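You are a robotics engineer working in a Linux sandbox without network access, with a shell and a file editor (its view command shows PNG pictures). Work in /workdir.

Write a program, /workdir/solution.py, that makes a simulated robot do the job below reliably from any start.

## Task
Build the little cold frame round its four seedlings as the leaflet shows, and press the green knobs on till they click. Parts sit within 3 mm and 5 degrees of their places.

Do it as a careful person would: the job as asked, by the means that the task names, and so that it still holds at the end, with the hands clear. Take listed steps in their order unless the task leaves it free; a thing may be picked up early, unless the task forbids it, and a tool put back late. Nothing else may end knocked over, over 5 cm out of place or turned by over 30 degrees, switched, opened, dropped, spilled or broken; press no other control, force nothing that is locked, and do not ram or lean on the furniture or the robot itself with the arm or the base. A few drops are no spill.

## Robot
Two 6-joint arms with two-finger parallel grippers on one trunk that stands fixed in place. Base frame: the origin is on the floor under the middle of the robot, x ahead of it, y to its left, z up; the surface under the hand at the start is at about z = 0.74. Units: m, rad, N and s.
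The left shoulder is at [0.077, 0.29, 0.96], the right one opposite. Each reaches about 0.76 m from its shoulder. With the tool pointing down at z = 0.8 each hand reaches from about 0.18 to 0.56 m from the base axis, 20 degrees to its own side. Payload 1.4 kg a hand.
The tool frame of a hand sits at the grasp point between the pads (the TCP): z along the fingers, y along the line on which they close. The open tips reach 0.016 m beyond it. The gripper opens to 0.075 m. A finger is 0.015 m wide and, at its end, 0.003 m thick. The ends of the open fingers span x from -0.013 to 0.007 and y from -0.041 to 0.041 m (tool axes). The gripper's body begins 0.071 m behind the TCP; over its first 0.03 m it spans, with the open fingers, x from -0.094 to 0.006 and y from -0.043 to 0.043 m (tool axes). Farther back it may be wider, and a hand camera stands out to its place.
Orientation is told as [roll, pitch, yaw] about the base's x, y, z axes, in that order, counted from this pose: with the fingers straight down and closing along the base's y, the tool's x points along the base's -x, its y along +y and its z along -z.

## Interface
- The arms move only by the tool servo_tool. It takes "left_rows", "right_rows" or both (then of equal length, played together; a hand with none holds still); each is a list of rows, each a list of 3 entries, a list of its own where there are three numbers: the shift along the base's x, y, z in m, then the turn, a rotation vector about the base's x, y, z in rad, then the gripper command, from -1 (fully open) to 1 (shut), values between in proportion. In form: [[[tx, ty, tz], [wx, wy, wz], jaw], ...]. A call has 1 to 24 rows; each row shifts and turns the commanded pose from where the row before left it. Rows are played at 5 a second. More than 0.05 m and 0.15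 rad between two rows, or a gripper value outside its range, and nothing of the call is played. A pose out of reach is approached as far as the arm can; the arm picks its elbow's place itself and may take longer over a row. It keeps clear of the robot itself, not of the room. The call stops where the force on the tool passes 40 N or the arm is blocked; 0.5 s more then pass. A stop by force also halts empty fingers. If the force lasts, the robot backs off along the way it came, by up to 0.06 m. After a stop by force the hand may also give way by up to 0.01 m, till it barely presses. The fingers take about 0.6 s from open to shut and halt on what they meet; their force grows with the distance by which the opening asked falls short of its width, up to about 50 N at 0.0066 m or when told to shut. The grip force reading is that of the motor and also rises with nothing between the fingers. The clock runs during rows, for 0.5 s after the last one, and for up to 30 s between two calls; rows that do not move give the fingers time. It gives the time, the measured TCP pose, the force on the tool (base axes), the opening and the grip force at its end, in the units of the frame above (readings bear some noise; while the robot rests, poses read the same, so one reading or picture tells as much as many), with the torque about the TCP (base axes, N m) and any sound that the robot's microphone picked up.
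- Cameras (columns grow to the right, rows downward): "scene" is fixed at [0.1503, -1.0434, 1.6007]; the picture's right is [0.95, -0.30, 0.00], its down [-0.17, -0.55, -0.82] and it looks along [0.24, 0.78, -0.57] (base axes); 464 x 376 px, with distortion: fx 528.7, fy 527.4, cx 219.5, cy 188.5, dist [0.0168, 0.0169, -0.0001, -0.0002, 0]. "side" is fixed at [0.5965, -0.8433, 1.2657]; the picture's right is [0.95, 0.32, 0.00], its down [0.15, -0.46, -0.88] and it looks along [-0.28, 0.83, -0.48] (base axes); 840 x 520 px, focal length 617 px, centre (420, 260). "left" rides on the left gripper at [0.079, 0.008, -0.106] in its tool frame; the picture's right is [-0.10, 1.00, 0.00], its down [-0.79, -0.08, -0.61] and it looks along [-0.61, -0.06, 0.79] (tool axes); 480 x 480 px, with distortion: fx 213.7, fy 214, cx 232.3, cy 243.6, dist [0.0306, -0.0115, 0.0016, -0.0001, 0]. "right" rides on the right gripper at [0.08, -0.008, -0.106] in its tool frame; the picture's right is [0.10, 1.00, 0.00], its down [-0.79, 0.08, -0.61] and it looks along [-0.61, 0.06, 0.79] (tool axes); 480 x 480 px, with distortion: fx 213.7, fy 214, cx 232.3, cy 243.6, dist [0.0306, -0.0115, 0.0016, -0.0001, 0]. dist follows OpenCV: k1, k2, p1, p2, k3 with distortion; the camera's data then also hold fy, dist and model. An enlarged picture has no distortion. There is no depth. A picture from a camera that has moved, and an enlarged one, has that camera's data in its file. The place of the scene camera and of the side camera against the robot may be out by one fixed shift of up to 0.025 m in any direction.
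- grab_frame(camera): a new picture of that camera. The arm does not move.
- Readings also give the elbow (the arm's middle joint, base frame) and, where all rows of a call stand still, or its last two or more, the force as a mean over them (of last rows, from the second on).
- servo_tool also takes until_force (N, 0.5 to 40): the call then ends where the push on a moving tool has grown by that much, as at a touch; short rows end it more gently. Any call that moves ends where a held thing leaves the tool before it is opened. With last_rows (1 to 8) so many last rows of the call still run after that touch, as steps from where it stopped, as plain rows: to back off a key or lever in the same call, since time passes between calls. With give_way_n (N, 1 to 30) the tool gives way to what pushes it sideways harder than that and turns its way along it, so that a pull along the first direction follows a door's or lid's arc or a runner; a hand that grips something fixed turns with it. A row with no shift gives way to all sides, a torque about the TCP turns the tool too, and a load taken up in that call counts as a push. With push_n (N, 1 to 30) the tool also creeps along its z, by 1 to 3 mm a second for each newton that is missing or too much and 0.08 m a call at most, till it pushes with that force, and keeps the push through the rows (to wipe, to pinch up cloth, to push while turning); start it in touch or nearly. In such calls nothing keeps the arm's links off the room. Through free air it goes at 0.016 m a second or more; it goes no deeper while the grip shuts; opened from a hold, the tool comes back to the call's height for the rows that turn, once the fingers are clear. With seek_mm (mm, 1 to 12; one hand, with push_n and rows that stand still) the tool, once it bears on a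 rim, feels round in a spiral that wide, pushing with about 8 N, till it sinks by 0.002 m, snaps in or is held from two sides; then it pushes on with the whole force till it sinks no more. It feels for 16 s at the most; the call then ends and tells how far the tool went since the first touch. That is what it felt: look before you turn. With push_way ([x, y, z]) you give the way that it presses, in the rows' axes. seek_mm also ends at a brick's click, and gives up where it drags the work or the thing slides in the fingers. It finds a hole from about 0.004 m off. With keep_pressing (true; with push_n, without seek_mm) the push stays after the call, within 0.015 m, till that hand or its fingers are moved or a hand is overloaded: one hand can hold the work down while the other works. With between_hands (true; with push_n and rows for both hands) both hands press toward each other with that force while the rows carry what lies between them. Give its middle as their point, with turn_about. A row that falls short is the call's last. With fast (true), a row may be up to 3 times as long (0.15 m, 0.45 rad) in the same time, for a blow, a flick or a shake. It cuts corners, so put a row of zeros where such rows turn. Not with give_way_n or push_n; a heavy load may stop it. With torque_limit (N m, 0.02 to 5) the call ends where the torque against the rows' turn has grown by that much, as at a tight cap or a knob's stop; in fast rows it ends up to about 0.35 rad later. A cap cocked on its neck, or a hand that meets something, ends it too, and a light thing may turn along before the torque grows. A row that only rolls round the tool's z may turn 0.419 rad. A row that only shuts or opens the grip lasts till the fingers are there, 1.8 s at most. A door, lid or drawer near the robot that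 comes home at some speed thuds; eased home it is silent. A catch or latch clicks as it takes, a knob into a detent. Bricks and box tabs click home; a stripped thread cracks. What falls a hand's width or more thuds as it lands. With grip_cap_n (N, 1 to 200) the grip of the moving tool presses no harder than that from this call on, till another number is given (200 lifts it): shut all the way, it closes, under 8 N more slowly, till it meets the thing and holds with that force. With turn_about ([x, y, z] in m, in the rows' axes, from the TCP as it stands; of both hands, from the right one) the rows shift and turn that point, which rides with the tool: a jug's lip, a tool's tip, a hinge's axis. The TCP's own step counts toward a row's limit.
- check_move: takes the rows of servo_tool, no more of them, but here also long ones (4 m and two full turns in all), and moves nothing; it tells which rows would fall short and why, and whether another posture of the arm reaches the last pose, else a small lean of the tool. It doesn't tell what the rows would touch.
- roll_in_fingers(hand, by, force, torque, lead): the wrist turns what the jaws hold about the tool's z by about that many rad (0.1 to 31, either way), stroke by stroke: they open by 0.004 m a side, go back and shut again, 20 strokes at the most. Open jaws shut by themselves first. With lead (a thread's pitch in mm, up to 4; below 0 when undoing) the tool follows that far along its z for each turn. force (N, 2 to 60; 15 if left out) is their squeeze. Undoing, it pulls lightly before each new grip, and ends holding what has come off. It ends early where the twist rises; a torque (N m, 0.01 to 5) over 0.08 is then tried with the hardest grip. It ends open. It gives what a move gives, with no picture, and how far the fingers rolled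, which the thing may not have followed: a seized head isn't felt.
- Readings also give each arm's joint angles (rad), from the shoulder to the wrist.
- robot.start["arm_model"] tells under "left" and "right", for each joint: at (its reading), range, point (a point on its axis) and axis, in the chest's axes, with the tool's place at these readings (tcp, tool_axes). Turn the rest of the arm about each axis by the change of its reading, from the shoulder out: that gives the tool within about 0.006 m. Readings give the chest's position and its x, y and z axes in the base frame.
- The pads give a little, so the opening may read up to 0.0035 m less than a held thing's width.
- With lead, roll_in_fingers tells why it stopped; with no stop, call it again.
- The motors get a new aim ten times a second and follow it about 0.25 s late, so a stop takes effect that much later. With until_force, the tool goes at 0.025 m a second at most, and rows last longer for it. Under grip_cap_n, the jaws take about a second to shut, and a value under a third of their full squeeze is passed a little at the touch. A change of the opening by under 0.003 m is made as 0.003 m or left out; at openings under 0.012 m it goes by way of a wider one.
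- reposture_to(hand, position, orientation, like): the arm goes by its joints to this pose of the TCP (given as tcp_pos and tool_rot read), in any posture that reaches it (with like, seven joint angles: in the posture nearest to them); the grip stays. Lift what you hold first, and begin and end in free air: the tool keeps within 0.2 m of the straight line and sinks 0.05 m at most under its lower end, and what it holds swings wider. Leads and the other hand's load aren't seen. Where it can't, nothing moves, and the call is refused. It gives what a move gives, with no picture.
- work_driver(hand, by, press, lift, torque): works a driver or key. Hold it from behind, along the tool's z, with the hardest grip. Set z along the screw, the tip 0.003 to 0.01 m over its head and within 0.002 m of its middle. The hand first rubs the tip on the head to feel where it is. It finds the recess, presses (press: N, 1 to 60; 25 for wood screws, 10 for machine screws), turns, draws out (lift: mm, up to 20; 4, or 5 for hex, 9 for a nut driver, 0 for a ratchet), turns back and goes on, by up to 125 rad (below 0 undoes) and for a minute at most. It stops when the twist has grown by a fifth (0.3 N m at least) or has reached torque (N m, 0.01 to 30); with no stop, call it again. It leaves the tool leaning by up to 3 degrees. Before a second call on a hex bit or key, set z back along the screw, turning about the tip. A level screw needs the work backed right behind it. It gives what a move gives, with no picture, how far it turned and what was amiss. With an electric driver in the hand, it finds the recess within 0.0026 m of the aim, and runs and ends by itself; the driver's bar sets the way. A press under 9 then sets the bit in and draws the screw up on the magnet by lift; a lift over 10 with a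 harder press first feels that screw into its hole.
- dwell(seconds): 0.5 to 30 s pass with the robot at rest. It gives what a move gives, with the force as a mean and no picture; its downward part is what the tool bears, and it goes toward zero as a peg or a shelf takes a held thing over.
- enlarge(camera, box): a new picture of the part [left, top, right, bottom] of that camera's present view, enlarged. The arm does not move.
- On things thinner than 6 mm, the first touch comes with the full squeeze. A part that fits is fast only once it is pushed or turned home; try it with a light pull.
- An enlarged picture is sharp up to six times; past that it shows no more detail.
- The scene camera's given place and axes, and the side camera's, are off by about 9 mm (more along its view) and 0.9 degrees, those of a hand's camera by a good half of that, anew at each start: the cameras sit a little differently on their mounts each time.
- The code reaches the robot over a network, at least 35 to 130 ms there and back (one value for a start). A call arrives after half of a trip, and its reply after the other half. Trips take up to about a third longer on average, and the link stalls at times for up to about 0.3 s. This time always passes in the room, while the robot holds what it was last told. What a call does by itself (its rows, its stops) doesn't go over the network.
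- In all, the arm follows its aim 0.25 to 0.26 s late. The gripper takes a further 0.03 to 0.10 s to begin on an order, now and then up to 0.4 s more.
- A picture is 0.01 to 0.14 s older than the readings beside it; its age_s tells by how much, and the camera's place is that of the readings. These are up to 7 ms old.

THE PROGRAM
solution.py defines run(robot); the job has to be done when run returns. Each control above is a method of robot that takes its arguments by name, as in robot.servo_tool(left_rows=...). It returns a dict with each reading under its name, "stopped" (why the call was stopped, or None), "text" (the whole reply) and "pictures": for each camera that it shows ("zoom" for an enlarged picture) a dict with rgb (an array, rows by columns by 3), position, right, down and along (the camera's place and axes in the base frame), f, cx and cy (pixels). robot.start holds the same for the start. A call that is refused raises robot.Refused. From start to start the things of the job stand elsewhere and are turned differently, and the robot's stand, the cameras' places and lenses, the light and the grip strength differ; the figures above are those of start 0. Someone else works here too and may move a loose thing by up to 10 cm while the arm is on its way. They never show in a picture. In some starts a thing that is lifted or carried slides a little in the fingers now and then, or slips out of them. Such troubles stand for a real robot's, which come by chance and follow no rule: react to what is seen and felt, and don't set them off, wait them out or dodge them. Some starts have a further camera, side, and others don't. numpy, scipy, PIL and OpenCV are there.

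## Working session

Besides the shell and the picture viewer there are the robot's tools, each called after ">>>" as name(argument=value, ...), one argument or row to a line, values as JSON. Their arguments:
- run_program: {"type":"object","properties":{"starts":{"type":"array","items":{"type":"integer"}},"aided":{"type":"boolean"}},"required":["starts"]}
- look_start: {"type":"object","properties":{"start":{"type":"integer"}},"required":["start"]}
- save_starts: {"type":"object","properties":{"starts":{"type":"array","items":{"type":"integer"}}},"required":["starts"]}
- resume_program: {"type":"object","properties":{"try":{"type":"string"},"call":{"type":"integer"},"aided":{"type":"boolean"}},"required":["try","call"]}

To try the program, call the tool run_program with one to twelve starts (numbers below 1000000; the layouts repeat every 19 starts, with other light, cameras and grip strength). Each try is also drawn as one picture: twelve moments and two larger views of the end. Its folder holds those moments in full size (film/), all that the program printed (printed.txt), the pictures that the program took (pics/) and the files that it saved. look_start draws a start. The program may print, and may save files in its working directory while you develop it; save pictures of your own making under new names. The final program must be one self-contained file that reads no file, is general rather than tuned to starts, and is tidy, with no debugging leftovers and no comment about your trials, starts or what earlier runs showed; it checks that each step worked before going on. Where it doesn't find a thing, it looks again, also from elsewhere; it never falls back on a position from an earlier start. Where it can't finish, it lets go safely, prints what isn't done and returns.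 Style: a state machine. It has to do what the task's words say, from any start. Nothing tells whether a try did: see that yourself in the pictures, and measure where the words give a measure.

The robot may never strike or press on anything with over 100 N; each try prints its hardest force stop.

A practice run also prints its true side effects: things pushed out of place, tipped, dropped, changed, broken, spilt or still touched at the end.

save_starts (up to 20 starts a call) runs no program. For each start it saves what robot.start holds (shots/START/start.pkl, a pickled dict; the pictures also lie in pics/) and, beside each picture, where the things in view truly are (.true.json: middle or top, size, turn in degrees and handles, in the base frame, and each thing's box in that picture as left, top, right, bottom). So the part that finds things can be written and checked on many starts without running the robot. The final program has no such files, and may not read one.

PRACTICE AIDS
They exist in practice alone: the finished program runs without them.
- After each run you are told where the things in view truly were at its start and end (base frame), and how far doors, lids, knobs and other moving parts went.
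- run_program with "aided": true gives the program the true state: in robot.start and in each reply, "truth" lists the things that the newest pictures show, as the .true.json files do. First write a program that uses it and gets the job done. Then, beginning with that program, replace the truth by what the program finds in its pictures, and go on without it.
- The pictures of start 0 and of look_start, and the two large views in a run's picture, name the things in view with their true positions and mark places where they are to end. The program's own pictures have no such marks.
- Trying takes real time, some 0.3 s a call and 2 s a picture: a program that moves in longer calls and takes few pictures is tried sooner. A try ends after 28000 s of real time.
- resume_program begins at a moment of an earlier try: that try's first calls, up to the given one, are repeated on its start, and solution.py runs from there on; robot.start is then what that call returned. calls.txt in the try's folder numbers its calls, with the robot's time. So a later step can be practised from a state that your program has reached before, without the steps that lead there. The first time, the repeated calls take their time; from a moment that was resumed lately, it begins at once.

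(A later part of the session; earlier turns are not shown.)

>>> run_program(
  starts=[146,147,148,149,150,151,152,153,154,155,156,157],
)

```text
start 146: the program ran to its end; ended at 1142 s after 1004 calls; force stops 0; side effects: none; picture: runs/062_start146/film.png
truly, at the start (base frame, m): frame base middle [0.49, 0.07, 0.751], turned -90.0 degrees; potted seedling middle [0.643, 0.119, 0.776], turned -116.0 degrees; potted seedling middle [0.513, -0.332, 0.776], turned 133.0 degrees; potted seedling middle [0.5, -0.095, 0.776], turned 61.0 degrees; potted seedling middle [0.412, -0.395, 0.776], turned 104.0 degrees; corner post middle [0.599, -0.12, 0.814], turned -175.0 degrees; corner post middle [0.604, -0.176, 0.814], turned 95.0 degrees; corner post middle [0.609, -0.232, 0.814], turned -175.0 degrees; corner post middle [0.614, -0.288, 0.814], turned 95.0 degrees; short pane middle [0.544, 0.353, 0.791], turned -82.0 degrees; short pane middle [0.584, 0.359, 0.791], turned -82.0 degrees; long pane middle [0.623, 0.364, 0.791], turned -82.0 degrees; long pane middle [0.663, 0.37, 0.791], turned -82.0 degrees; top frame middle [0.409, 0.366, 0.748], turned -91.0 degrees; frame lid middle [0.359, -0.125, 0.755], turned -82.0 degrees; frame lid middle [0.383, -0.25, 0.755], turned -142.0 degrees
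truly, at the end (base frame, m): frame base middle [0.455, 0.063, 0.751], turned -67.0 degrees; potted seedling middle [0.467, 0.114, 0.788], turned 147.0 degrees; potted seedling middle [0.443, 0.012, 0.788], turned 159.0 degrees; potted seedling middle [0.412, 0.089, 0.788], turned 98.0 degrees; potted seedling middle [0.501, 0.036, 0.788], turned -158.0 degrees; corner post middle [0.479, 0.176, 0.814], turned -157.0 degrees; corner post middle [0.433, -0.05, 0.814], turned 23.0 degrees; corner post middle [0.359, 0.125, 0.814], turned -68.0 degrees; corner post middle [0.553, 0.001, 0.814], turned 113.0 degrees; short pane middle [0.493, -0.024, 0.807], turned 23.0 degrees; short pane middle [0.419, 0.15, 0.807], turned 23.0 degrees; long pane middle [0.516, 0.088, 0.807], turned -67.0 degrees; long pane middle [0.396, 0.037, 0.807], turned -67.0 degrees; top frame middle [0.456, 0.062, 0.862], turned -67.0 degrees; frame lid middle [0.438, 0.103, 0.88], turned -67.0 degrees; frame lid middle [0.473, 0.022, 0.88], turned -67.0 degrees
done {'pot': 4, 'post': 4, 'short pane': 2, 'long pane': 2, 'frame': 1, 'knob': 4, 'lid': 2} cpu 165 mem 685

start 147: the program ran to its end; ended at 1739 s after 1213 calls; force stops 0; side effects: none; picture: runs/062_start147/film.png
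truly, at the start (base frame, m): frame base middle [0.446, 0.173, 0.751], turned -88.0 degrees; potted seedling middle [0.678, -0.044, 0.776], turned 73.0 degrees; potted seedling middle [0.602, 0.117, 0.776], turned 134.0 degrees; potted seedling middle [0.297, -0.264, 0.776], turned 179.0 degrees; potted seedling middle [0.466, -0.242, 0.776], turned 81.0 degrees; corner post middle [0.531, 0.007, 0.814], turned 179.0 degrees; corner post middle [0.53, -0.049, 0.814], turned 89.0 degrees; corner post middle [0.529, -0.105, 0.814], turned 179.0 degrees; corner post middle [0.529, -0.161, 0.814], turned 89.0 degrees; short pane middle [0.484, 0.454, 0.791], turned -90.0 degrees; short pane middle [0.524, 0.455, 0.791], turned -90.0 degrees; long pane middle [0.564, 0.455, 0.791], turned -90.0 degrees; long pane middle [0.604, 0.455, 0.791], turned -90.0 degrees; top frame middle [0.348, 0.449, 0.748], turned -92.0 degrees; frame lid middle [0.386, -0.017, 0.755], turned -100.0 degrees; frame lid middle [0.304, -0.141, 0.755], turned 97.0 degrees
truly, at the end (base frame, m): frame base middle [0.443, 0.169, 0.751], turned -86.0 degrees; potted seedling middle [0.418, 0.126, 0.788], turned 61.0 degrees; potted seedling middle [0.409, 0.208, 0.788], turned -148.0 degrees; potted seedling middle [0.47, 0.212, 0.788], turned -132.0 degrees; potted seedling middle [0.477, 0.128, 0.788], turned -90.0 degrees; corner post middle [0.372, 0.258, 0.814], turned -86.0 degrees; corner post middle [0.515, 0.079, 0.814], turned 94.0 degrees; corner post middle [0.501, 0.269, 0.814], turned -176.0 degrees; corner post middle [0.386, 0.069, 0.814], turned 4.0 degrees; short pane middle [0.451, 0.074, 0.807], turned -175.0 degrees; short pane middle [0.437, 0.263, 0.807], turned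 -176.0 degrees; long pane middle [0.379, 0.16, 0.855], turned 94.0 degrees; long pane middle [0.509, 0.174, 0.807], turned 94.0 degrees; top frame middle [0.348, 0.449, 0.748], turned -92.0 degrees; frame lid middle [0.386, -0.017, 0.755], turned -100.0 degrees; frame lid middle [0.304, -0.141, 0.755], turned 97.0 degrees
113 carry trouble: the right arm was stopped on its way: stopped in row 6 (right hand): the held thing left the tool; the commanded pose is now the measured one
259 grasp trouble: the right hand does not get round the pot
920 verify trouble: the long pane is not where it should be
960 survey trouble: a long pane is not to be found
996 survey trouble: a long pane is not to be found
1032 survey trouble: a long pane is not to be found
1068 survey trouble: a long pane is not to be found
1104 survey trouble: a long pane is not to be found
1140 survey trouble: a long pane is not to be found
1176 survey trouble: a long pane is not to be found
1212 survey trouble: a long pane is not to be found
Stopped, since a long pane is not to be found.
Not done: 1 x long pane, 1 x frame, 4 x knob, 2 x lid.
done {'pot': 4, 'post': 4, 'short pane': 2, 'long pane': 1, 'frame': 0, 'knob': 0, 'lid': 0} cpu 474 mem 1262

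start 148: the program ran to its end; ended at 1077 s after 916 calls; force stops 0; side effects: none; picture: runs/062_start148/film.png
truly, at the start (base frame, m): frame base middle [0.434, 0.161, 0.751], turned -83.0 degrees; potted seedling middle [0.752, -0.027, 0.776], turned -171.0 degrees; potted seedling middle [0.453, -0.103, 0.776], turned -23.0 degrees; potted seedling middle [0.427, -0.193, 0.776], turned -155.0 degrees; potted seedling middle [0.391, -0.326, 0.776], turned 97.0 degrees; corner post middle [0.543, -0.02, 0.814], turned 175.0 degrees; corner post middle [0.538, -0.076, 0.814], turned 85.0 degrees; corner post middle [0.534, -0.132, 0.814], turned 175.0 degrees; corner post middle [0.529, -0.187, 0.814], turned 85.0 degrees; short pane middle [0.496, 0.446, 0.791], turned -81.0 degrees; short pane middle [0.536, 0.452, 0.791], turned -81.0 degrees; long pane middle [0.575, 0.459, 0.791], turned -81.0 degrees; long pane middle [0.615, 0.465, 0.791], turned -81.0 degrees; top frame middle [0.355, 0.484, 0.748], turned -93.0 degrees; frame lid middle [0.317, -0.03, 0.755], turned -91.0 degrees; frame lid middle [0.302, -0.171, 0.755], turned -82.0 degrees
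truly, at the end (base frame, m): frame base middle [0.434, 0.161, 0.751], turned -83.0 degrees; potted seedling middle [0.398, 0.2, 0.788], turned -140.0 degrees; potted seedling middle [0.459, 0.206, 0.788], turned -61.0 degrees; potted seedling middle [0.409, 0.116, 0.788], turned -89.0 degrees; potted seedling middle [0.469, 0.122, 0.788], turned 89.0 degrees; corner post middle [0.487, 0.263, 0.814], turned -172.0 degrees; corner post middle [0.51, 0.074, 0.814], turned 97.0 degrees; corner post middle [0.358, 0.247, 0.814], turned -83.0 degrees; corner post middle [0.38, 0.059, 0.814], turned 7.0 degrees; short pane middle [0.445, 0.066, 0.807], turned -173.0 degrees; short pane middle [0.422, 0.255, 0.807], turned -173.0 degrees; long pane middle [0.498, 0.168, 0.807], turned 97.0 degrees; long pane middle [0.369, 0.152, 0.807], turned 97.0 degrees; top frame middle [0.434, 0.161, 0.862], turned -83.0 degrees; frame lid middle [0.429, 0.204, 0.88], turned -83.0 degrees; frame lid middle [0.438, 0.117, 0.88], turned -83.0 degrees
72 grasp trouble: the knob is not where it should be
done {'pot': 4, 'post': 4, 'short pane': 2, 'long pane': 2, 'frame': 1, 'knob': 4, 'lid': 2} cpu 155 mem 460

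start 149: the program ran to its end; ended at 1016 s after 875 calls; force stops 0; side effects: none; picture: runs/062_start149/film.png
truly, at the start (base frame, m): frame base middle [0.429, 0.036, 0.751], turned -177.0 degrees; potted seedling middle [0.402, -0.134, 0.776], turned -78.0 degrees; potted seedling middle [0.371, -0.323, 0.776], turned -18.0 degrees; potted seedling middle [0.369, -0.226, 0.776], turned 72.0 degrees; potted seedling middle [0.259, -0.411, 0.776], turned 162.0 degrees; corner post middle [0.514, -0.116, 0.814], turned 179.0 degrees; corner post middle [0.513, -0.172, 0.814], turned 89.0 degrees; corner post middle [0.512, -0.228, 0.814], turned 179.0 degrees; corner post middle [0.511, -0.284, 0.814], turned 89.0 degrees; short pane middle [0.432, 0.255, 0.791], turned -92.0 degrees; short pane middle [0.472, 0.254, 0.791], turned -92.0 degrees; long pane middle [0.511, 0.252, 0.791], turned -92.0 degrees; long pane middle [0.551, 0.251, 0.791], turned -92.0 degrees; top frame middle [0.309, 0.309, 0.748], turned -88.0 degrees; frame lid middle [0.268, -0.123, 0.755], turned 84.0 degrees; frame lid middle [0.268, -0.228, 0.755], turned -96.0 degrees
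truly, at the end (base frame, m): frame base middle [0.429, 0.036, 0.751], turned -177.0 degrees; potted seedling middle [0.389, 0.004, 0.788], turned -15.0 degrees; potted seedling middle [0.386, 0.064, 0.788], turned -29.0 degrees; potted seedling middle [0.474, 0.009, 0.788], turned 61.0 degrees; potted seedling middle [0.469, 0.07, 0.788], turned -60.0 degrees; corner post middle [0.52, 0.107, 0.814], turned -177.0 degrees; corner post middle [0.338, -0.034, 0.814], turned 3.0 degrees; corner post middle [0.33, 0.096, 0.814], turned -87.0 degrees; corner post middle [0.527, -0.024, 0.814], turned 94.0 degrees; short pane middle [0.524, 0.041, 0.807], turned -87.0 degrees; short pane middle [0.334, 0.031, 0.807], turned -87.0 degrees; long pane middle [0.433, -0.029, 0.807], turned 3.0 degrees; long pane middle [0.425, 0.101, 0.807], turned 3.0 degrees; top frame middle [0.429, 0.037, 0.862], turned -177.0 degrees; frame lid middle [0.473, 0.038, 0.88], turned 3.0 degrees; frame lid middle [0.384, 0.034, 0.88], turned 3.0 degrees
645 grasp trouble: the knob is not where it should be
done {'pot': 4, 'post': 4, 'short pane': 2, 'long pane': 2, 'frame': 1, 'knob': 4, 'lid': 2} cpu 173 mem 584

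start 150: the program ran to its end; ended at 1170 s after 1023 calls; force stops 0; side effects: none; picture: runs/062_start150/film.png
truly, at the start (base frame, m): frame base middle [0.489, 0.064, 0.751], turned -89.0 degrees; potted seedling middle [0.554, -0.385, 0.776], turned -47.0 degrees; potted seedling middle [0.461, -0.32, 0.776], turned -139.0 degrees; potted seedling middle [0.665, 0.059, 0.776], turned -13.0 degrees; potted seedling middle [0.37, -0.325, 0.776], turned -151.0 degrees; corner post middle [0.599, -0.104, 0.814], turned -172.0 degrees; corner post middle [0.607, -0.159, 0.814], turned 98.0 degrees; corner post middle [0.614, -0.215, 0.814], turned -172.0 degrees; corner post middle [0.622, -0.27, 0.814], turned 98.0 degrees; short pane middle [0.524, 0.274, 0.791], turned -73.0 degrees; short pane middle [0.562, 0.285, 0.791], turned -73.0 degrees; long pane middle [0.601, 0.297, 0.791], turned -73.0 degrees; long pane middle [0.639, 0.308, 0.791], turned -73.0 degrees; top frame middle [0.382, 0.368, 0.748], turned -95.0 degrees; frame lid middle [0.413, -0.125, 0.755], turned -77.0 degrees; frame lid middle [0.361, -0.227, 0.755], turned -94.0 degrees
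truly, at the end (base frame, m): frame base middle [0.471, 0.065, 0.751], turned -82.0 degrees; potted seedling middle [0.448, 0.02, 0.788], turned 7.0 degrees; potted seedling middle [0.436, 0.101, 0.788], turned -85.0 degrees; potted seedling middle [0.496, 0.112, 0.788], turned -64.0 degrees; potted seedling middle [0.508, 0.029, 0.788], turned -173.0 degrees; corner post middle [0.521, 0.169, 0.814], turned -171.0 degrees; corner post middle [0.421, -0.038, 0.814], turned 9.0 degrees; corner post middle [0.393, 0.15, 0.814], turned -82.0 degrees; corner post middle [0.549, -0.019, 0.814], turned 99.0 degrees; short pane middle [0.485, -0.029, 0.807], turned 8.0 degrees; short pane middle [0.457, 0.159, 0.807], turned 8.0 degrees; long pane middle [0.407, 0.056, 0.807], turned -82.0 degrees; long pane middle [0.535, 0.075, 0.807], turned -82.0 degrees; top frame middle [0.471, 0.065, 0.862], turned -82.0 degrees; frame lid middle [0.478, 0.02, 0.88], turned -82.0 degrees; frame lid middle [0.465, 0.109, 0.88], turned -82.0 degrees
116 grasp trouble: the knob is not where it should be
done {'pot': 4, 'post': 4, 'short pane': 2, 'long pane': 2, 'frame': 1, 'knob': 4, 'lid': 2} cpu 165 mem 514

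start 151: the program ran to its end; ended at 1272 s after 1037 calls; force stops 0; side effects: none; picture: runs/062_start151/film.png
truly, at the start (base frame, m): frame base middle [0.443, 0.17, 0.751], turned -75.0 degrees; potted seedling middle [0.689, -0.199, 0.776], turned -45.0 degrees; potted seedling middle [0.427, -0.125, 0.776], turned -27.0 degrees; potted seedling middle [0.561, -0.296, 0.776], turned -134.0 degrees; potted seedling middle [0.339, -0.232, 0.776], turned 58.0 degrees; corner post middle [0.534, -0.02, 0.814], turned 175.0 degrees; corner post middle [0.529, -0.076, 0.814], turned 85.0 degrees; corner post middle [0.524, -0.132, 0.814], turned 175.0 degrees; corner post middle [0.52, -0.187, 0.814], turned 85.0 degrees; short pane middle [0.466, 0.423, 0.791], turned -83.0 degrees; short pane middle [0.505, 0.428, 0.791], turned -83.0 degrees; long pane middle [0.545, 0.432, 0.791], turned -83.0 degrees; long pane middle [0.585, 0.437, 0.791], turned -83.0 degrees; top frame middle [0.33, 0.438, 0.748], turned -91.0 degrees; frame lid middle [0.453, -0.293, 0.755], turned 1.0 degrees; frame lid middle [0.312, -0.101, 0.755], turned -158.0 degrees
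truly, at the end (base frame, m): frame base middle [0.444, 0.17, 0.751], turned -75.0 degrees; potted seedling middle [0.484, 0.137, 0.788], turned 15.0 degrees; potted seedling middle [0.405, 0.203, 0.788], turned 17.0 degrees; potted seedling middle [0.425, 0.123, 0.788], turned -87.0 degrees; potted seedling middle [0.462, 0.218, 0.788], turned 136.0 degrees; corner post middle [0.531, 0.094, 0.814], turned 105.0 degrees; corner post middle [0.405, 0.061, 0.814], turned 14.0 degrees; corner post middle [0.357, 0.246, 0.814], turned -75.0 degrees; corner post middle [0.483, 0.278, 0.814], turned -166.0 degrees; short pane middle [0.468, 0.077, 0.807], turned -165.0 degrees; short pane middle [0.42, 0.262, 0.807], turned -165.0 degrees; long pane middle [0.38, 0.153, 0.807], turned 105.0 degrees; long pane middle [0.507, 0.186, 0.807], turned 105.0 degrees; top frame middle [0.444, 0.17, 0.862], turned -75.0 degrees; frame lid middle [0.455, 0.127, 0.88], turned 105.0 degrees; frame lid middle [0.432, 0.213, 0.88], turned -76.0 degrees
723 insert trouble: the knob does not go in
797 grasp trouble: the knob is not where it should be
828 survey trouble: a knob is not to be found
done {'pot': 4, 'post': 4, 'short pane': 2, 'long pane': 2, 'frame': 1, 'knob': 4, 'lid': 2} cpu 171 mem 646

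start 152: the program ran to its end; ended at 1039 s after 868 calls; force stops 0; side effects: none; picture: runs/062_start152/film.png
truly, at the start (base frame, m): frame base middle [0.434, 0.069, 0.751], turned -81.0 degrees; potted seedling middle [0.565, -0.408, 0.776], turned 4.0 degrees; potted seedling middle [0.555, -0.266, 0.776], turned 143.0 degrees; potted seedling middle [0.723, -0.251, 0.776], turned -22.0 degrees; potted seedling middle [0.365, -0.383, 0.776], turned 34.0 degrees; corner post middle [0.425, -0.125, 0.814], turned -166.0 degrees; corner post middle [0.438, -0.179, 0.814], turned 104.0 degrees; corner post middle [0.452, -0.234, 0.814], turned -166.0 degrees; corner post middle [0.466, -0.288, 0.814], turned 104.0 degrees; short pane middle [0.516, 0.361, 0.791], turned -91.0 degrees; short pane middle [0.556, 0.36, 0.791], turned -91.0 degrees; long pane middle [0.596, 0.36, 0.791], turned -91.0 degrees; long pane middle [0.636, 0.359, 0.791], turned -91.0 degrees; top frame middle [0.354, 0.36, 0.748], turned -88.0 degrees; frame lid middle [0.301, -0.135, 0.755], turned -85.0 degrees; frame lid middle [0.317, -0.232, 0.755], turned -85.0 degrees
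truly, at the end (base frame, m): frame base middle [0.434, 0.069, 0.751], turned -80.0 degrees; potted seedling middle [0.458, 0.116, 0.788], turned 44.0 degrees; potted seedling middle [0.472, 0.033, 0.788], turned -102.0 degrees; potted seedling middle [0.413, 0.023, 0.788], turned 76.0 degrees; potted seedling middle [0.397, 0.105, 0.788], turned 160.0 degrees; corner post middle [0.483, 0.173, 0.814], turned -171.0 degrees; corner post middle [0.386, -0.036, 0.814], turned 9.0 degrees; corner post middle [0.355, 0.152, 0.814], turned -78.0 degrees; corner post middle [0.514, -0.014, 0.814], turned 100.0 degrees; short pane middle [0.45, -0.025, 0.807], turned -170.0 degrees; short pane middle [0.42, 0.163, 0.807], turned -170.0 degrees; long pane middle [0.371, 0.058, 0.807], turned 99.0 degrees; long pane middle [0.499, 0.08, 0.807], turned 100.0 degrees; top frame middle [0.434, 0.069, 0.862], turned -81.0 degrees; frame lid middle [0.427, 0.112, 0.88], turned -80.0 degrees; frame lid middle [0.442, 0.024, 0.88], turned -81.0 degrees
103 grasp trouble: the lift of the pot was stopped: stopped in row 4 (right hand): the held thing left the tool; the commanded pose is now the measured one
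245 carry trouble: the right arm was stopped on its way: stopped in row 7 (right hand): the held thing left the tool; the commanded pose is now the measured one
done {'pot': 4, 'post': 4, 'short pane': 2, 'long pane': 2, 'frame': 1, 'knob': 4, 'lid': 2} cpu 166 mem 535

start 153: the program ran to its end; ended at 1067 s after 962 calls; force stops 0; side effects: none; picture: runs/062_start153/film.png
truly, at the start (base frame, m): frame base middle [0.456, 0.121, 0.751], turned -91.0 degrees; potted seedling middle [0.489, -0.288, 0.776], turned -95.0 degrees; potted seedling middle [0.687, -0.217, 0.776], turned -49.0 degrees; potted seedling middle [0.296, -0.261, 0.776], turned -7.0 degrees; potted seedling middle [0.393, -0.256, 0.776], turned -18.0 degrees; corner post middle [0.512, -0.052, 0.814], turned -173.0 degrees; corner post middle [0.519, -0.107, 0.814], turned 97.0 degrees; corner post middle [0.526, -0.163, 0.814], turned -173.0 degrees; corner post middle [0.532, -0.218, 0.814], turned 97.0 degrees; short pane middle [0.473, 0.392, 0.791], turned -98.0 degrees; short pane middle [0.512, 0.386, 0.791], turned -98.0 degrees; long pane middle [0.552, 0.381, 0.791], turned -98.0 degrees; long pane middle [0.592, 0.375, 0.791], turned -98.0 degrees; top frame middle [0.329, 0.396, 0.748], turned -80.0 degrees; frame lid middle [0.34, -0.062, 0.755], turned -86.0 degrees; frame lid middle [0.28, -0.159, 0.755], turned 92.0 degrees
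truly, at the end (base frame, m): frame base middle [0.456, 0.121, 0.751], turned -91.0 degrees; potted seedling middle [0.487, 0.079, 0.788], turned -66.0 degrees; potted seedling middle [0.427, 0.162, 0.788], turned -95.0 degrees; potted seedling middle [0.488, 0.161, 0.788], turned 37.0 degrees; potted seedling middle [0.425, 0.079, 0.788], turned -34.0 degrees; corner post middle [0.523, 0.215, 0.814], turned 178.0 degrees; corner post middle [0.39, 0.027, 0.814], turned -1.0 degrees; corner post middle [0.393, 0.216, 0.814], turned -91.0 degrees; corner post middle [0.521, 0.025, 0.814], turned 89.0 degrees; short pane middle [0.456, 0.025, 0.807], turned 179.0 degrees; short pane middle [0.458, 0.216, 0.807], turned 179.0 degrees; long pane middle [0.392, 0.121, 0.807], turned 89.0 degrees; long pane middle [0.521, 0.12, 0.807], turned 89.0 degrees; top frame middle [0.457, 0.121, 0.862], turned -91.0 degrees; frame lid middle [0.458, 0.166, 0.88], turned -91.0 degrees; frame lid middle [0.456, 0.077, 0.88], turned 89.0 degrees
done {'pot': 4, 'post': 4, 'short pane': 2, 'long pane': 2, 'frame': 1, 'knob': 4, 'lid': 2} cpu 174 mem 456

start 154: the program ran to its end; ended at 1341 s after 1188 calls; force stops 0; side effects: none; picture: runs/062_start154/film.png
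truly, at the start (base frame, m): frame base middle [0.355, 0.015, 0.751], turned -91.0 degrees; potted seedling middle [0.616, -0.165, 0.776], turned 34.0 degrees; potted seedling middle [0.415, -0.152, 0.776], turned 13.0 degrees; potted seedling middle [0.361, -0.423, 0.776], turned 114.0 degrees; potted seedling middle [0.385, -0.286, 0.776], turned -63.0 degrees; corner post middle [0.496, -0.118, 0.814], turned 179.0 degrees; corner post middle [0.495, -0.174, 0.814], turned 89.0 degrees; corner post middle [0.494, -0.23, 0.814], turned 179.0 degrees; corner post middle [0.494, -0.286, 0.814], turned 89.0 degrees; short pane middle [0.426, 0.301, 0.791], turned -73.0 degrees; short pane middle [0.465, 0.312, 0.791], turned -73.0 degrees; long pane middle [0.503, 0.324, 0.791], turned -73.0 degrees; long pane middle [0.541, 0.335, 0.791], turned -73.0 degrees; top frame middle [0.275, 0.298, 0.748], turned -89.0 degrees; frame lid middle [0.277, -0.185, 0.755], turned -91.0 degrees; frame lid middle [0.283, -0.312, 0.755], turned -97.0 degrees
truly, at the end (base frame, m): frame base middle [0.355, 0.015, 0.751], turned -91.0 degrees; potted seedling middle [0.384, -0.027, 0.788], turned 63.0 degrees; potted seedling middle [0.323, -0.027, 0.788], turned -64.0 degrees; potted seedling middle [0.324, 0.057, 0.788], turned 128.0 degrees; potted seedling middle [0.385, 0.058, 0.788], turned -124.0 degrees; corner post middle [0.421, 0.109, 0.814], turned 179.0 degrees; corner post middle [0.288, -0.08, 0.814], turned -1.0 degrees; corner post middle [0.291, 0.111, 0.814], turned -91.0 degrees; corner post middle [0.418, -0.081, 0.814], turned 89.0 degrees; short pane middle [0.354, -0.081, 0.807], turned -1.0 degrees; short pane middle [0.355, 0.109, 0.807], turned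 -1.0 degrees; long pane middle [0.42, 0.014, 0.807], turned -91.0 degrees; long pane middle [0.289, 0.015, 0.807], turned -90.0 degrees; top frame middle [0.355, 0.014, 0.862], turned -91.0 degrees; frame lid middle [0.355, 0.059, 0.88], turned -90.0 degrees; frame lid middle [0.353, -0.03, 0.88], turned -91.0 degrees
313 carry trouble: the left arm was stopped on its way: stopped in row 9 (left hand): the held thing left the tool; the commanded pose is now the measured one
821 grasp trouble: the knob is not where it should be
879 carry trouble: the left arm was stopped on its way: stopped in row 11 (left hand): the held thing left the tool; the commanded pose is now the measured one
1025 insert trouble: the knob does not go in
done {'pot': 4, 'post': 4, 'short pane': 2, 'long pane': 2, 'frame': 1, 'knob': 4, 'lid': 2} cpu 209 mem 601

start 155: the program ran to its end; ended at 916 s after 717 calls; force stops 0; side effects: none; picture: runs/062_start155/film.png
truly, at the start (base frame, m): frame base middle [0.429, 0.229, 0.751], turned 87.0 degrees; potted seedling middle [0.393, -0.159, 0.776], turned 50.0 degrees; potted seedling middle [0.294, -0.194, 0.776], turned -172.0 degrees; potted seedling middle [0.263, 0.199, 0.776], turned 179.0 degrees; potted seedling middle [0.41, -0.248, 0.776], turned 82.0 degrees; corner post middle [0.521, 0.061, 0.814], turned -178.0 degrees; corner post middle [0.522, 0.005, 0.814], turned 92.0 degrees; corner post middle [0.524, -0.051, 0.814], turned -178.0 degrees; corner post middle [0.526, -0.107, 0.814], turned 92.0 degrees; short pane middle [0.449, 0.51, 0.791], turned -79.0 degrees; short pane middle [0.488, 0.518, 0.791], turned -79.0 degrees; long pane middle [0.527, 0.526, 0.791], turned -79.0 degrees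; long pane middle [0.566, 0.533, 0.791], turned -79.0 degrees; top frame middle [0.317, 0.506, 0.748], turned -91.0 degrees; frame lid middle [0.272, 0.036, 0.755], turned -87.0 degrees; frame lid middle [0.338, -0.065, 0.755], turned -95.0 degrees
truly, at the end (base frame, m): frame base middle [0.429, 0.229, 0.751], turned 87.0 degrees; potted seedling middle [0.457, 0.186, 0.788], turned 91.0 degrees; potted seedling middle [0.461, 0.269, 0.788], turned -116.0 degrees; potted seedling middle [0.401, 0.273, 0.788], turned -81.0 degrees; potted seedling middle [0.395, 0.187, 0.788], turned 168.0 degrees; corner post middle [0.369, 0.327, 0.814], turned -93.0 degrees; corner post middle [0.499, 0.319, 0.814], turned 177.0 degrees; corner post middle [0.488, 0.13, 0.814], turned 87.0 degrees; corner post middle [0.358, 0.138, 0.814], turned -4.0 degrees; short pane middle [0.424, 0.134, 0.807], turned 177.0 degrees; short pane middle [0.435, 0.323, 0.807], turned 177.0 degrees; long pane middle [0.364, 0.233, 0.807], turned 87.0 degrees; long pane middle [0.494, 0.225, 0.807], turned 87.0 degrees; top frame middle [0.429, 0.229, 0.862], turned -93.0 degrees; frame lid middle [0.426, 0.185, 0.88], turned -93.0 degrees; frame lid middle [0.431, 0.273, 0.88], turned -94.0 degrees
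done {'pot': 4, 'post': 4, 'short pane': 2, 'long pane': 2, 'frame': 1, 'knob': 4, 'lid': 2} cpu 127 mem 507

start 156: the program ran to its end; ended at 983 s after 845 calls; force stops 0; side effects: none; picture: runs/062_start156/film.png
truly, at the start (base frame, m): frame base middle [0.495, -0.064, 0.751], turned 170.0 degrees; potted seedling middle [0.29, -0.175, 0.776], turned 77.0 degrees; potted seedling middle [0.412, -0.44, 0.776], turned 84.0 degrees; potted seedling middle [0.589, -0.512, 0.776], turned 102.0 degrees; potted seedling middle [0.471, -0.286, 0.776], turned -92.0 degrees; corner post middle [0.54, -0.211, 0.814], turned 180.0 degrees; corner post middle [0.54, -0.267, 0.814], turned 90.0 degrees; corner post middle [0.54, -0.323, 0.814], turned 180.0 degrees; corner post middle [0.54, -0.379, 0.814], turned 90.0 degrees; short pane middle [0.492, 0.261, 0.791], turned -87.0 degrees; short pane middle [0.532, 0.263, 0.791], turned -87.0 degrees; long pane middle [0.572, 0.265, 0.791], turned -87.0 degrees; long pane middle [0.612, 0.267, 0.791], turned -87.0 degrees; top frame middle [0.374, 0.246, 0.748], turned -89.0 degrees; frame lid middle [0.363, -0.278, 0.755], turned -64.0 degrees; frame lid middle [0.315, -0.446, 0.755], turned -8.0 degrees
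truly, at the end (base frame, m): frame base middle [0.459, -0.058, 0.751], turned 170.0 degrees; potted seedling middle [0.495, -0.094, 0.788], turned 7.0 degrees; potted seedling middle [0.506, -0.036, 0.788], turned 164.0 degrees; potted seedling middle [0.414, -0.08, 0.788], turned 168.0 degrees; potted seedling middle [0.424, -0.02, 0.788], turned -57.0 degrees; corner post middle [0.564, -0.011, 0.814], turned 171.0 degrees; corner post middle [0.354, -0.106, 0.814], turned -10.0 degrees; corner post middle [0.377, 0.022, 0.814], turned -103.0 degrees; corner post middle [0.541, -0.139, 0.814], turned 79.0 degrees; short pane middle [0.553, -0.075, 0.807], turned -100.0 degrees; short pane middle [0.365, -0.042, 0.807], turned -100.0 degrees; long pane middle [0.448, -0.123, 0.807], turned -10.0 degrees; long pane middle [0.471, 0.005, 0.807], turned -10.0 degrees; top frame middle [0.459, -0.058, 0.862], turned 170.0 degrees; frame lid middle [0.415, -0.049, 0.88], turned -10.0 degrees; frame lid middle [0.502, -0.066, 0.88], turned -10.0 degrees
done {'pot': 4, 'post': 4, 'short pane': 2, 'long pane': 2, 'frame': 1, 'knob': 4, 'lid': 2} cpu 165 mem 567

start 157: the program ran to its end; ended at 1093 s after 926 calls; force stops 0; side effects: frame knob on the floor; picture: runs/062_start157/film.png
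truly, at the start (base frame, m): frame base middle [0.44, -0.03, 0.751], turned -90.0 degrees; potted seedling middle [0.284, -0.124, 0.776], turned -68.0 degrees; potted seedling middle [0.322, -0.463, 0.776], turned 125.0 degrees; potted seedling middle [0.575, -0.082, 0.776], turned -176.0 degrees; potted seedling middle [0.563, -0.484, 0.776], turned 11.0 degrees; corner post middle [0.549, -0.187, 0.814], turned 177.0 degrees; corner post middle [0.546, -0.243, 0.814], turned 87.0 degrees; corner post middle [0.543, -0.299, 0.814], turned 177.0 degrees; corner post middle [0.54, -0.355, 0.814], turned 87.0 degrees; short pane middle [0.491, 0.2, 0.791], turned -54.0 degrees; short pane middle [0.523, 0.223, 0.791], turned -54.0 degrees; long pane middle [0.555, 0.247, 0.791], turned -54.0 degrees; long pane middle [0.588, 0.27, 0.791], turned -54.0 degrees; top frame middle [0.325, 0.225, 0.748], turned -90.0 degrees; frame lid middle [0.314, -0.225, 0.755], turned -119.0 degrees; frame lid middle [0.441, -0.247, 0.755], turned 173.0 degrees
truly, at the end (base frame, m): frame base middle [0.44, -0.03, 0.751], turned -90.0 degrees; potted seedling middle [0.468, 0.013, 0.788], turned -53.0 degrees; potted seedling middle [0.411, 0.012, 0.788], turned 111.0 degrees; potted seedling middle [0.411, -0.071, 0.788], turned -177.0 degrees; potted seedling middle [0.471, -0.072, 0.788], turned 56.0 degrees; corner post middle [0.375, 0.065, 0.814], turned -92.0 degrees; corner post middle [0.375, -0.125, 0.814], turned 1.0 degrees; corner post middle [0.505, 0.065, 0.814], turned 180.0 degrees; corner post middle [0.505, -0.125, 0.814], turned 90.0 degrees; short pane middle [0.44, -0.125, 0.807], turned 0.0 degrees; short pane middle [0.44, 0.064, 0.807], turned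 0.0 degrees; long pane middle [0.506, -0.03, 0.807], turned -90.0 degrees; long pane middle [0.375, -0.03, 0.807], turned -90.0 degrees; top frame middle [0.44, -0.03, 0.862], turned -90.0 degrees; frame lid middle [0.314, -0.225, 0.755], turned -119.0 degrees; frame lid middle [0.441, -0.247, 0.755], turned 173.0 degrees
106 insert trouble: the knob is not where it should be
114 verify trouble: the knob is not where it should be
684 grasp trouble: the lift of the knob was stopped: stopped in row 4 (left hand): the held thing left the tool; the commanded pose is now the measured one
716 survey trouble: a knob is not to be found
746 survey trouble: a knob is not to be found
776 survey trouble: a knob is not to be found
806 survey trouble: a knob is not to be found
836 survey trouble: a knob is not to be found
866 survey trouble: a knob is not to be found
896 survey trouble: a knob is not to be found
926 survey trouble: a knob is not to be found
Stopped, since a knob is not to be found.
Not done: 4 x knob, 2 x lid.
done {'pot': 4, 'post': 4, 'short pane': 2, 'long pane': 2, 'frame': 1, 'knob': 0, 'lid': 0} cpu 139 mem 1360
```

```bash
cd /workdir/dev; for s in 146 148 149 150 152 153 155 156; do echo $s snaps $(grep -c "snap'" ../runs/062_start$s/trace.txt) pops $(grep -c "pop" ../runs/062_start$s/trace.txt); rm -rf ../runs/062_start$s/{pics,fits,film}; done; for s in 151 154; do echo $s snaps $(grep -c "snap" ../runs/062_start$s/trace.txt) pops $(grep -c "pop" ../runs/062_start$s/trace.txt); done; awk '$1>=880 && $1<=965' ../runs/062_start147/trace.txt | cut -c1-190
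```

```text
146 snaps 4 pops 0
148 snaps 4 pops 0
149 snaps 4 pops 0
150 snaps 4 pops 0
152 snaps 4 pops 0
153 snaps 4 pops 0
155 snaps 4 pops 0
156 snaps 4 pops 0
151 snaps 4 pops 0
154 snaps 4 pops 0
 880 1216.4   fit 257 measure long pane [0.29 0.86 0.81 0.53 0.75 0.79] base 0.1/0.0 hand 0.9/0.6 hand 0.2/0.1 long  1.7/0.4
 880 1216.4       off [ 1.03 -0.09 96.74] [-0.28 -0.54 -0.22] miss 1.4
 881 1224.2     l 1 rows {'until_force': 10} at [377.7, 201.1, 968.6] F [-0.8, -0.4, -1.0] w 3.0 g 52.4  
 882 1225.0     l 1 rows {'until_force': 10} at [378.7, 202.2, 968.7] F [-1.9, 1.1, 0.3] w 3.0 g 51.8  
 883 1225.9     l 1 rows {'until_force': 10} at [377.6, 202.4, 967.9] F [0.0, -1.0, 0.2] w 3.0 g 51.9  
 884 1226.7     l 1 rows {'until_force': 10} at [377.9, 203.0, 967.7] F [-0.2, 0.1, -1.2] w 3.0 g 52.1  
 886 1226.7   fit 258 measure long pane [0.3  0.85 0.81 0.5  0.76 0.79] base 0.5/0.1 hand 1.2/0.7 hand 0.5/0.1 long  2.3/0.2
 886 1226.7       off [-1.11 -1.63 93.87] [-0.06  0.48  0.22] miss 2.2
 887 1234.8     l 1 rows {'until_force': 8} at [377.5, 203.1, 960.6] F [-0.4, 0.7, 0.5] w 3.0 g 51.9  
 888 1239.0     l 4 rows {'until_force': 8} at [377.1, 200.7, 879.4] F [-1.0, 0.4, -0.5] w 3.0 g 51.7 stopped in row 4 (left hand): the force on the tool changed by as much as w 
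 890 1239.0   fit 259 measure long pane [0.26 0.76 0.75 0.31 0.77 0.76] base 0.8/0.0 hand 2.3/0.6 hand 0.6/0.2 long  3.5/2.2
 890 1239.0       off [-0.4  -2.01  6.28] [0.05 0.3  0.28] miss 2.2
 891 1245.4     l 1 rows {'until_force': 10} at [377.3, 200.7, 879.3] F [-0.3, 0.3, 0.3] w 3.0 g 52.0 stopped in row 1 (left hand): the force on the tool changed by as much as w 
 893 1245.4   fit 260 measure long pane [0.27 0.78 0.72 0.19 0.76 0.74] base 0.2/0.0 hand 1.7/0.5 hand 0.7/0.1 long  3.5/2.0
 893 1245.4       off [-0.34 -2.58  6.07] [-0.04  0.27  0.29] miss 2.7
 896 1252.3   fit 261 measure long pane [0.23 0.82 0.81 0.61 0.78 0.77] base 0.6/0.2 hand 0.6/0.5 hand 0.5/0.2 long  4.6/2.5
 896 1252.3   JUMP 262 measure long pane [0.25 0.82 0.81 0.6  0.77 0.76] 5.2/2.0 [376.62 151.76 875.11] [0.   0.08 1.  ]
 896 1252.3       off [ -0.11  -1.58 109.9 ] [-0.07  0.38  0.28] miss 1.7
 897 1261.1     l 2 rows {'until_force': 10} at [375.2, 203.5, 970.5] F [1.7, -0.2, 1.2] w 3.0 g 51.5  
 898 1261.9     l 1 rows {'until_force': 10} at [376.2, 202.8, 970.7] F [-0.7, 0.2, -1.4] w 3.0 g 52.1  
 899 1262.8     l 1 rows {'until_force': 10} at [378.1, 202.2, 970.6] F [-1.6, 0.1, -1.0] w 3.0 g 52.5  
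 900 1263.6     l 1 rows {'until_force': 10} at [377.6, 202.5, 969.8] F [0.8, 0.4, 0.3] w 3.0 g 52.6  
 902 1263.6   fit 263 measure long pane [0.3  0.86 0.82 0.53 0.74 0.76] base 0.8/0.1 hand 1.1/0.5 hand 0.6/0.1 long  2.7/0.2
 902 1263.6       off [ 0.34 -1.92 93.62] [ 0.01 -0.09  0.33] miss 2.1
 903 1271.7     l 1 rows {'until_force': 10} at [377.7, 202.6, 970.5] F [1.3, 0.9, -0.2] w 3.0 g 52.0  
 904 1272.5     l 1 rows {'until_force': 10} at [376.9, 203.1, 971.4] F [-0.9, 0.0, -1.0] w 3.0 g 52.5  
 906 1272.5   fit 264 measure long pane [0.31 0.86 0.8  0.49 0.76 0.75] base 0.1/0.0 hand 1.0/0.5 hand 0.1/0.0 long  0.8/0.2
 906 1272.5       off [-1.53 -2.02 94.36] [-0.06  0.27  0.03] miss 2.6
 907 1280.5     l 1 rows {'until_force': 8} at [375.3, 204.0, 963.3] F [0.2, -0.1, 0.4] w 3.0 g 51.8  
 908 1284.9     l 4 rows {'until_force': 8} at [378.9, 202.0, 879.7] F [-1.2, 1.6, 0.0] w 3.0 g 52.0 stopped in row 4 (left hand): the force on the tool changed by as much as w 
 910 1284.9   fit 265 measure long pane [0.26 0.77 0.84 0.19 0.76 0.7 ] base 0.6/0.0 hand 2.0/1.0 hand 1.4/0.3 long  6.9/3.2
 910 1284.9   JUMP 266 measure long pane [0.28 0.77 0.85 0.19 0.76 0.7 ] 5.0/1.4 [378.3  149.24 770.37] [-0.01  0.07  1.  ]
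 910 1284.9       off [ 1.3  -2.85  2.8 ] [ 0.41 -0.32  0.15] miss 3.2
 910 1284.9 STATE release
 911 1291.6     l 1 rows {} at [379.3, 201.1, 880.0] F [-1.0, -0.7, 0.0] w 9.9 g 0.0  
 912 1292.9 STATE verify
 914 1292.9   fit 267 measure long pane [0.33 0.79 0.84 0.56 0.79 0.78] base 0.8/0.0 hand 1.5/0.4 hand 0.7/0.3 long  0.7/1.4
 914 1292.9       off [-0.02  0.03  0.75] [ 0.81  0.94 -0.74] miss 1.2
 917 1296.5   fit 268 measure long pane [0.18 0.76 0.83 0.64 0.55 0.71] base 1.2/0.2 hand 1.9/0.5 hand 1.5/0.2 long  0.9/0.7
 917 1296.5       off [0. 0. 0.] [ 0.  0. -0.] miss 0.0
 920 1299.1   fit 269 measure long pane [0.2  0.8  0.71 0.64 0.75 0.78] base 0.1/0.1 hand 1.5/0.4 hand 0.4/0.1 long  2.4/0.9
 920 1299.1       off [0. 0. 0.] [0. 0. 0.] miss 0.0
 920 1299.1 TROUBLE the long pane is not where it should be
 920 1299.1 STATE recover
 921 1300.5     l 1 rows {} at [407.2, 370.8, 984.1] F [-1.6, -0.4, -0.4] w 9.9 g 0.1  
 922 1301.5     l 1 rows {} at [407.8, 370.5, 984.4] F [-1.0, -0.5, -0.5] w 20.1 g 0.1  
 923 1302.4 STATE choose mem 411
 923 1302.4 STATE survey
 956 1346.3   JUMP 270 find_again base [0.55] 0.9/0.3 [440.88 167.16 762.  ] [0. 0. 1.]
 956 1346.3   JUMP 271 find_again post rack [0.69] 0.7/0.0 [528.16 -78.25 740.23] [0. 0. 1.]
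 956 1346.3   JUMP 272 find_again pane rack [0.61] 0.9/0.3 [541.99 453.9  740.65] [0. 0. 1.]
 960 1353.2   fit 273 seek long pane [0.12 0.62 0.73 0.33 0.38 0.68] base 0.6/0.0 hand 1.4/0.8 hand 1.6/0.6 long  0.5/0.7
 960 1353.2   seek long pane False [375.56 161.58 762.  ] lean 0 True
 960 1353.2 TROUBLE a long pane is not to be found
 960 1353.2 STATE recover
 960 1353.2 STATE choose mem 411
 960 1353.2 STATE survey
```

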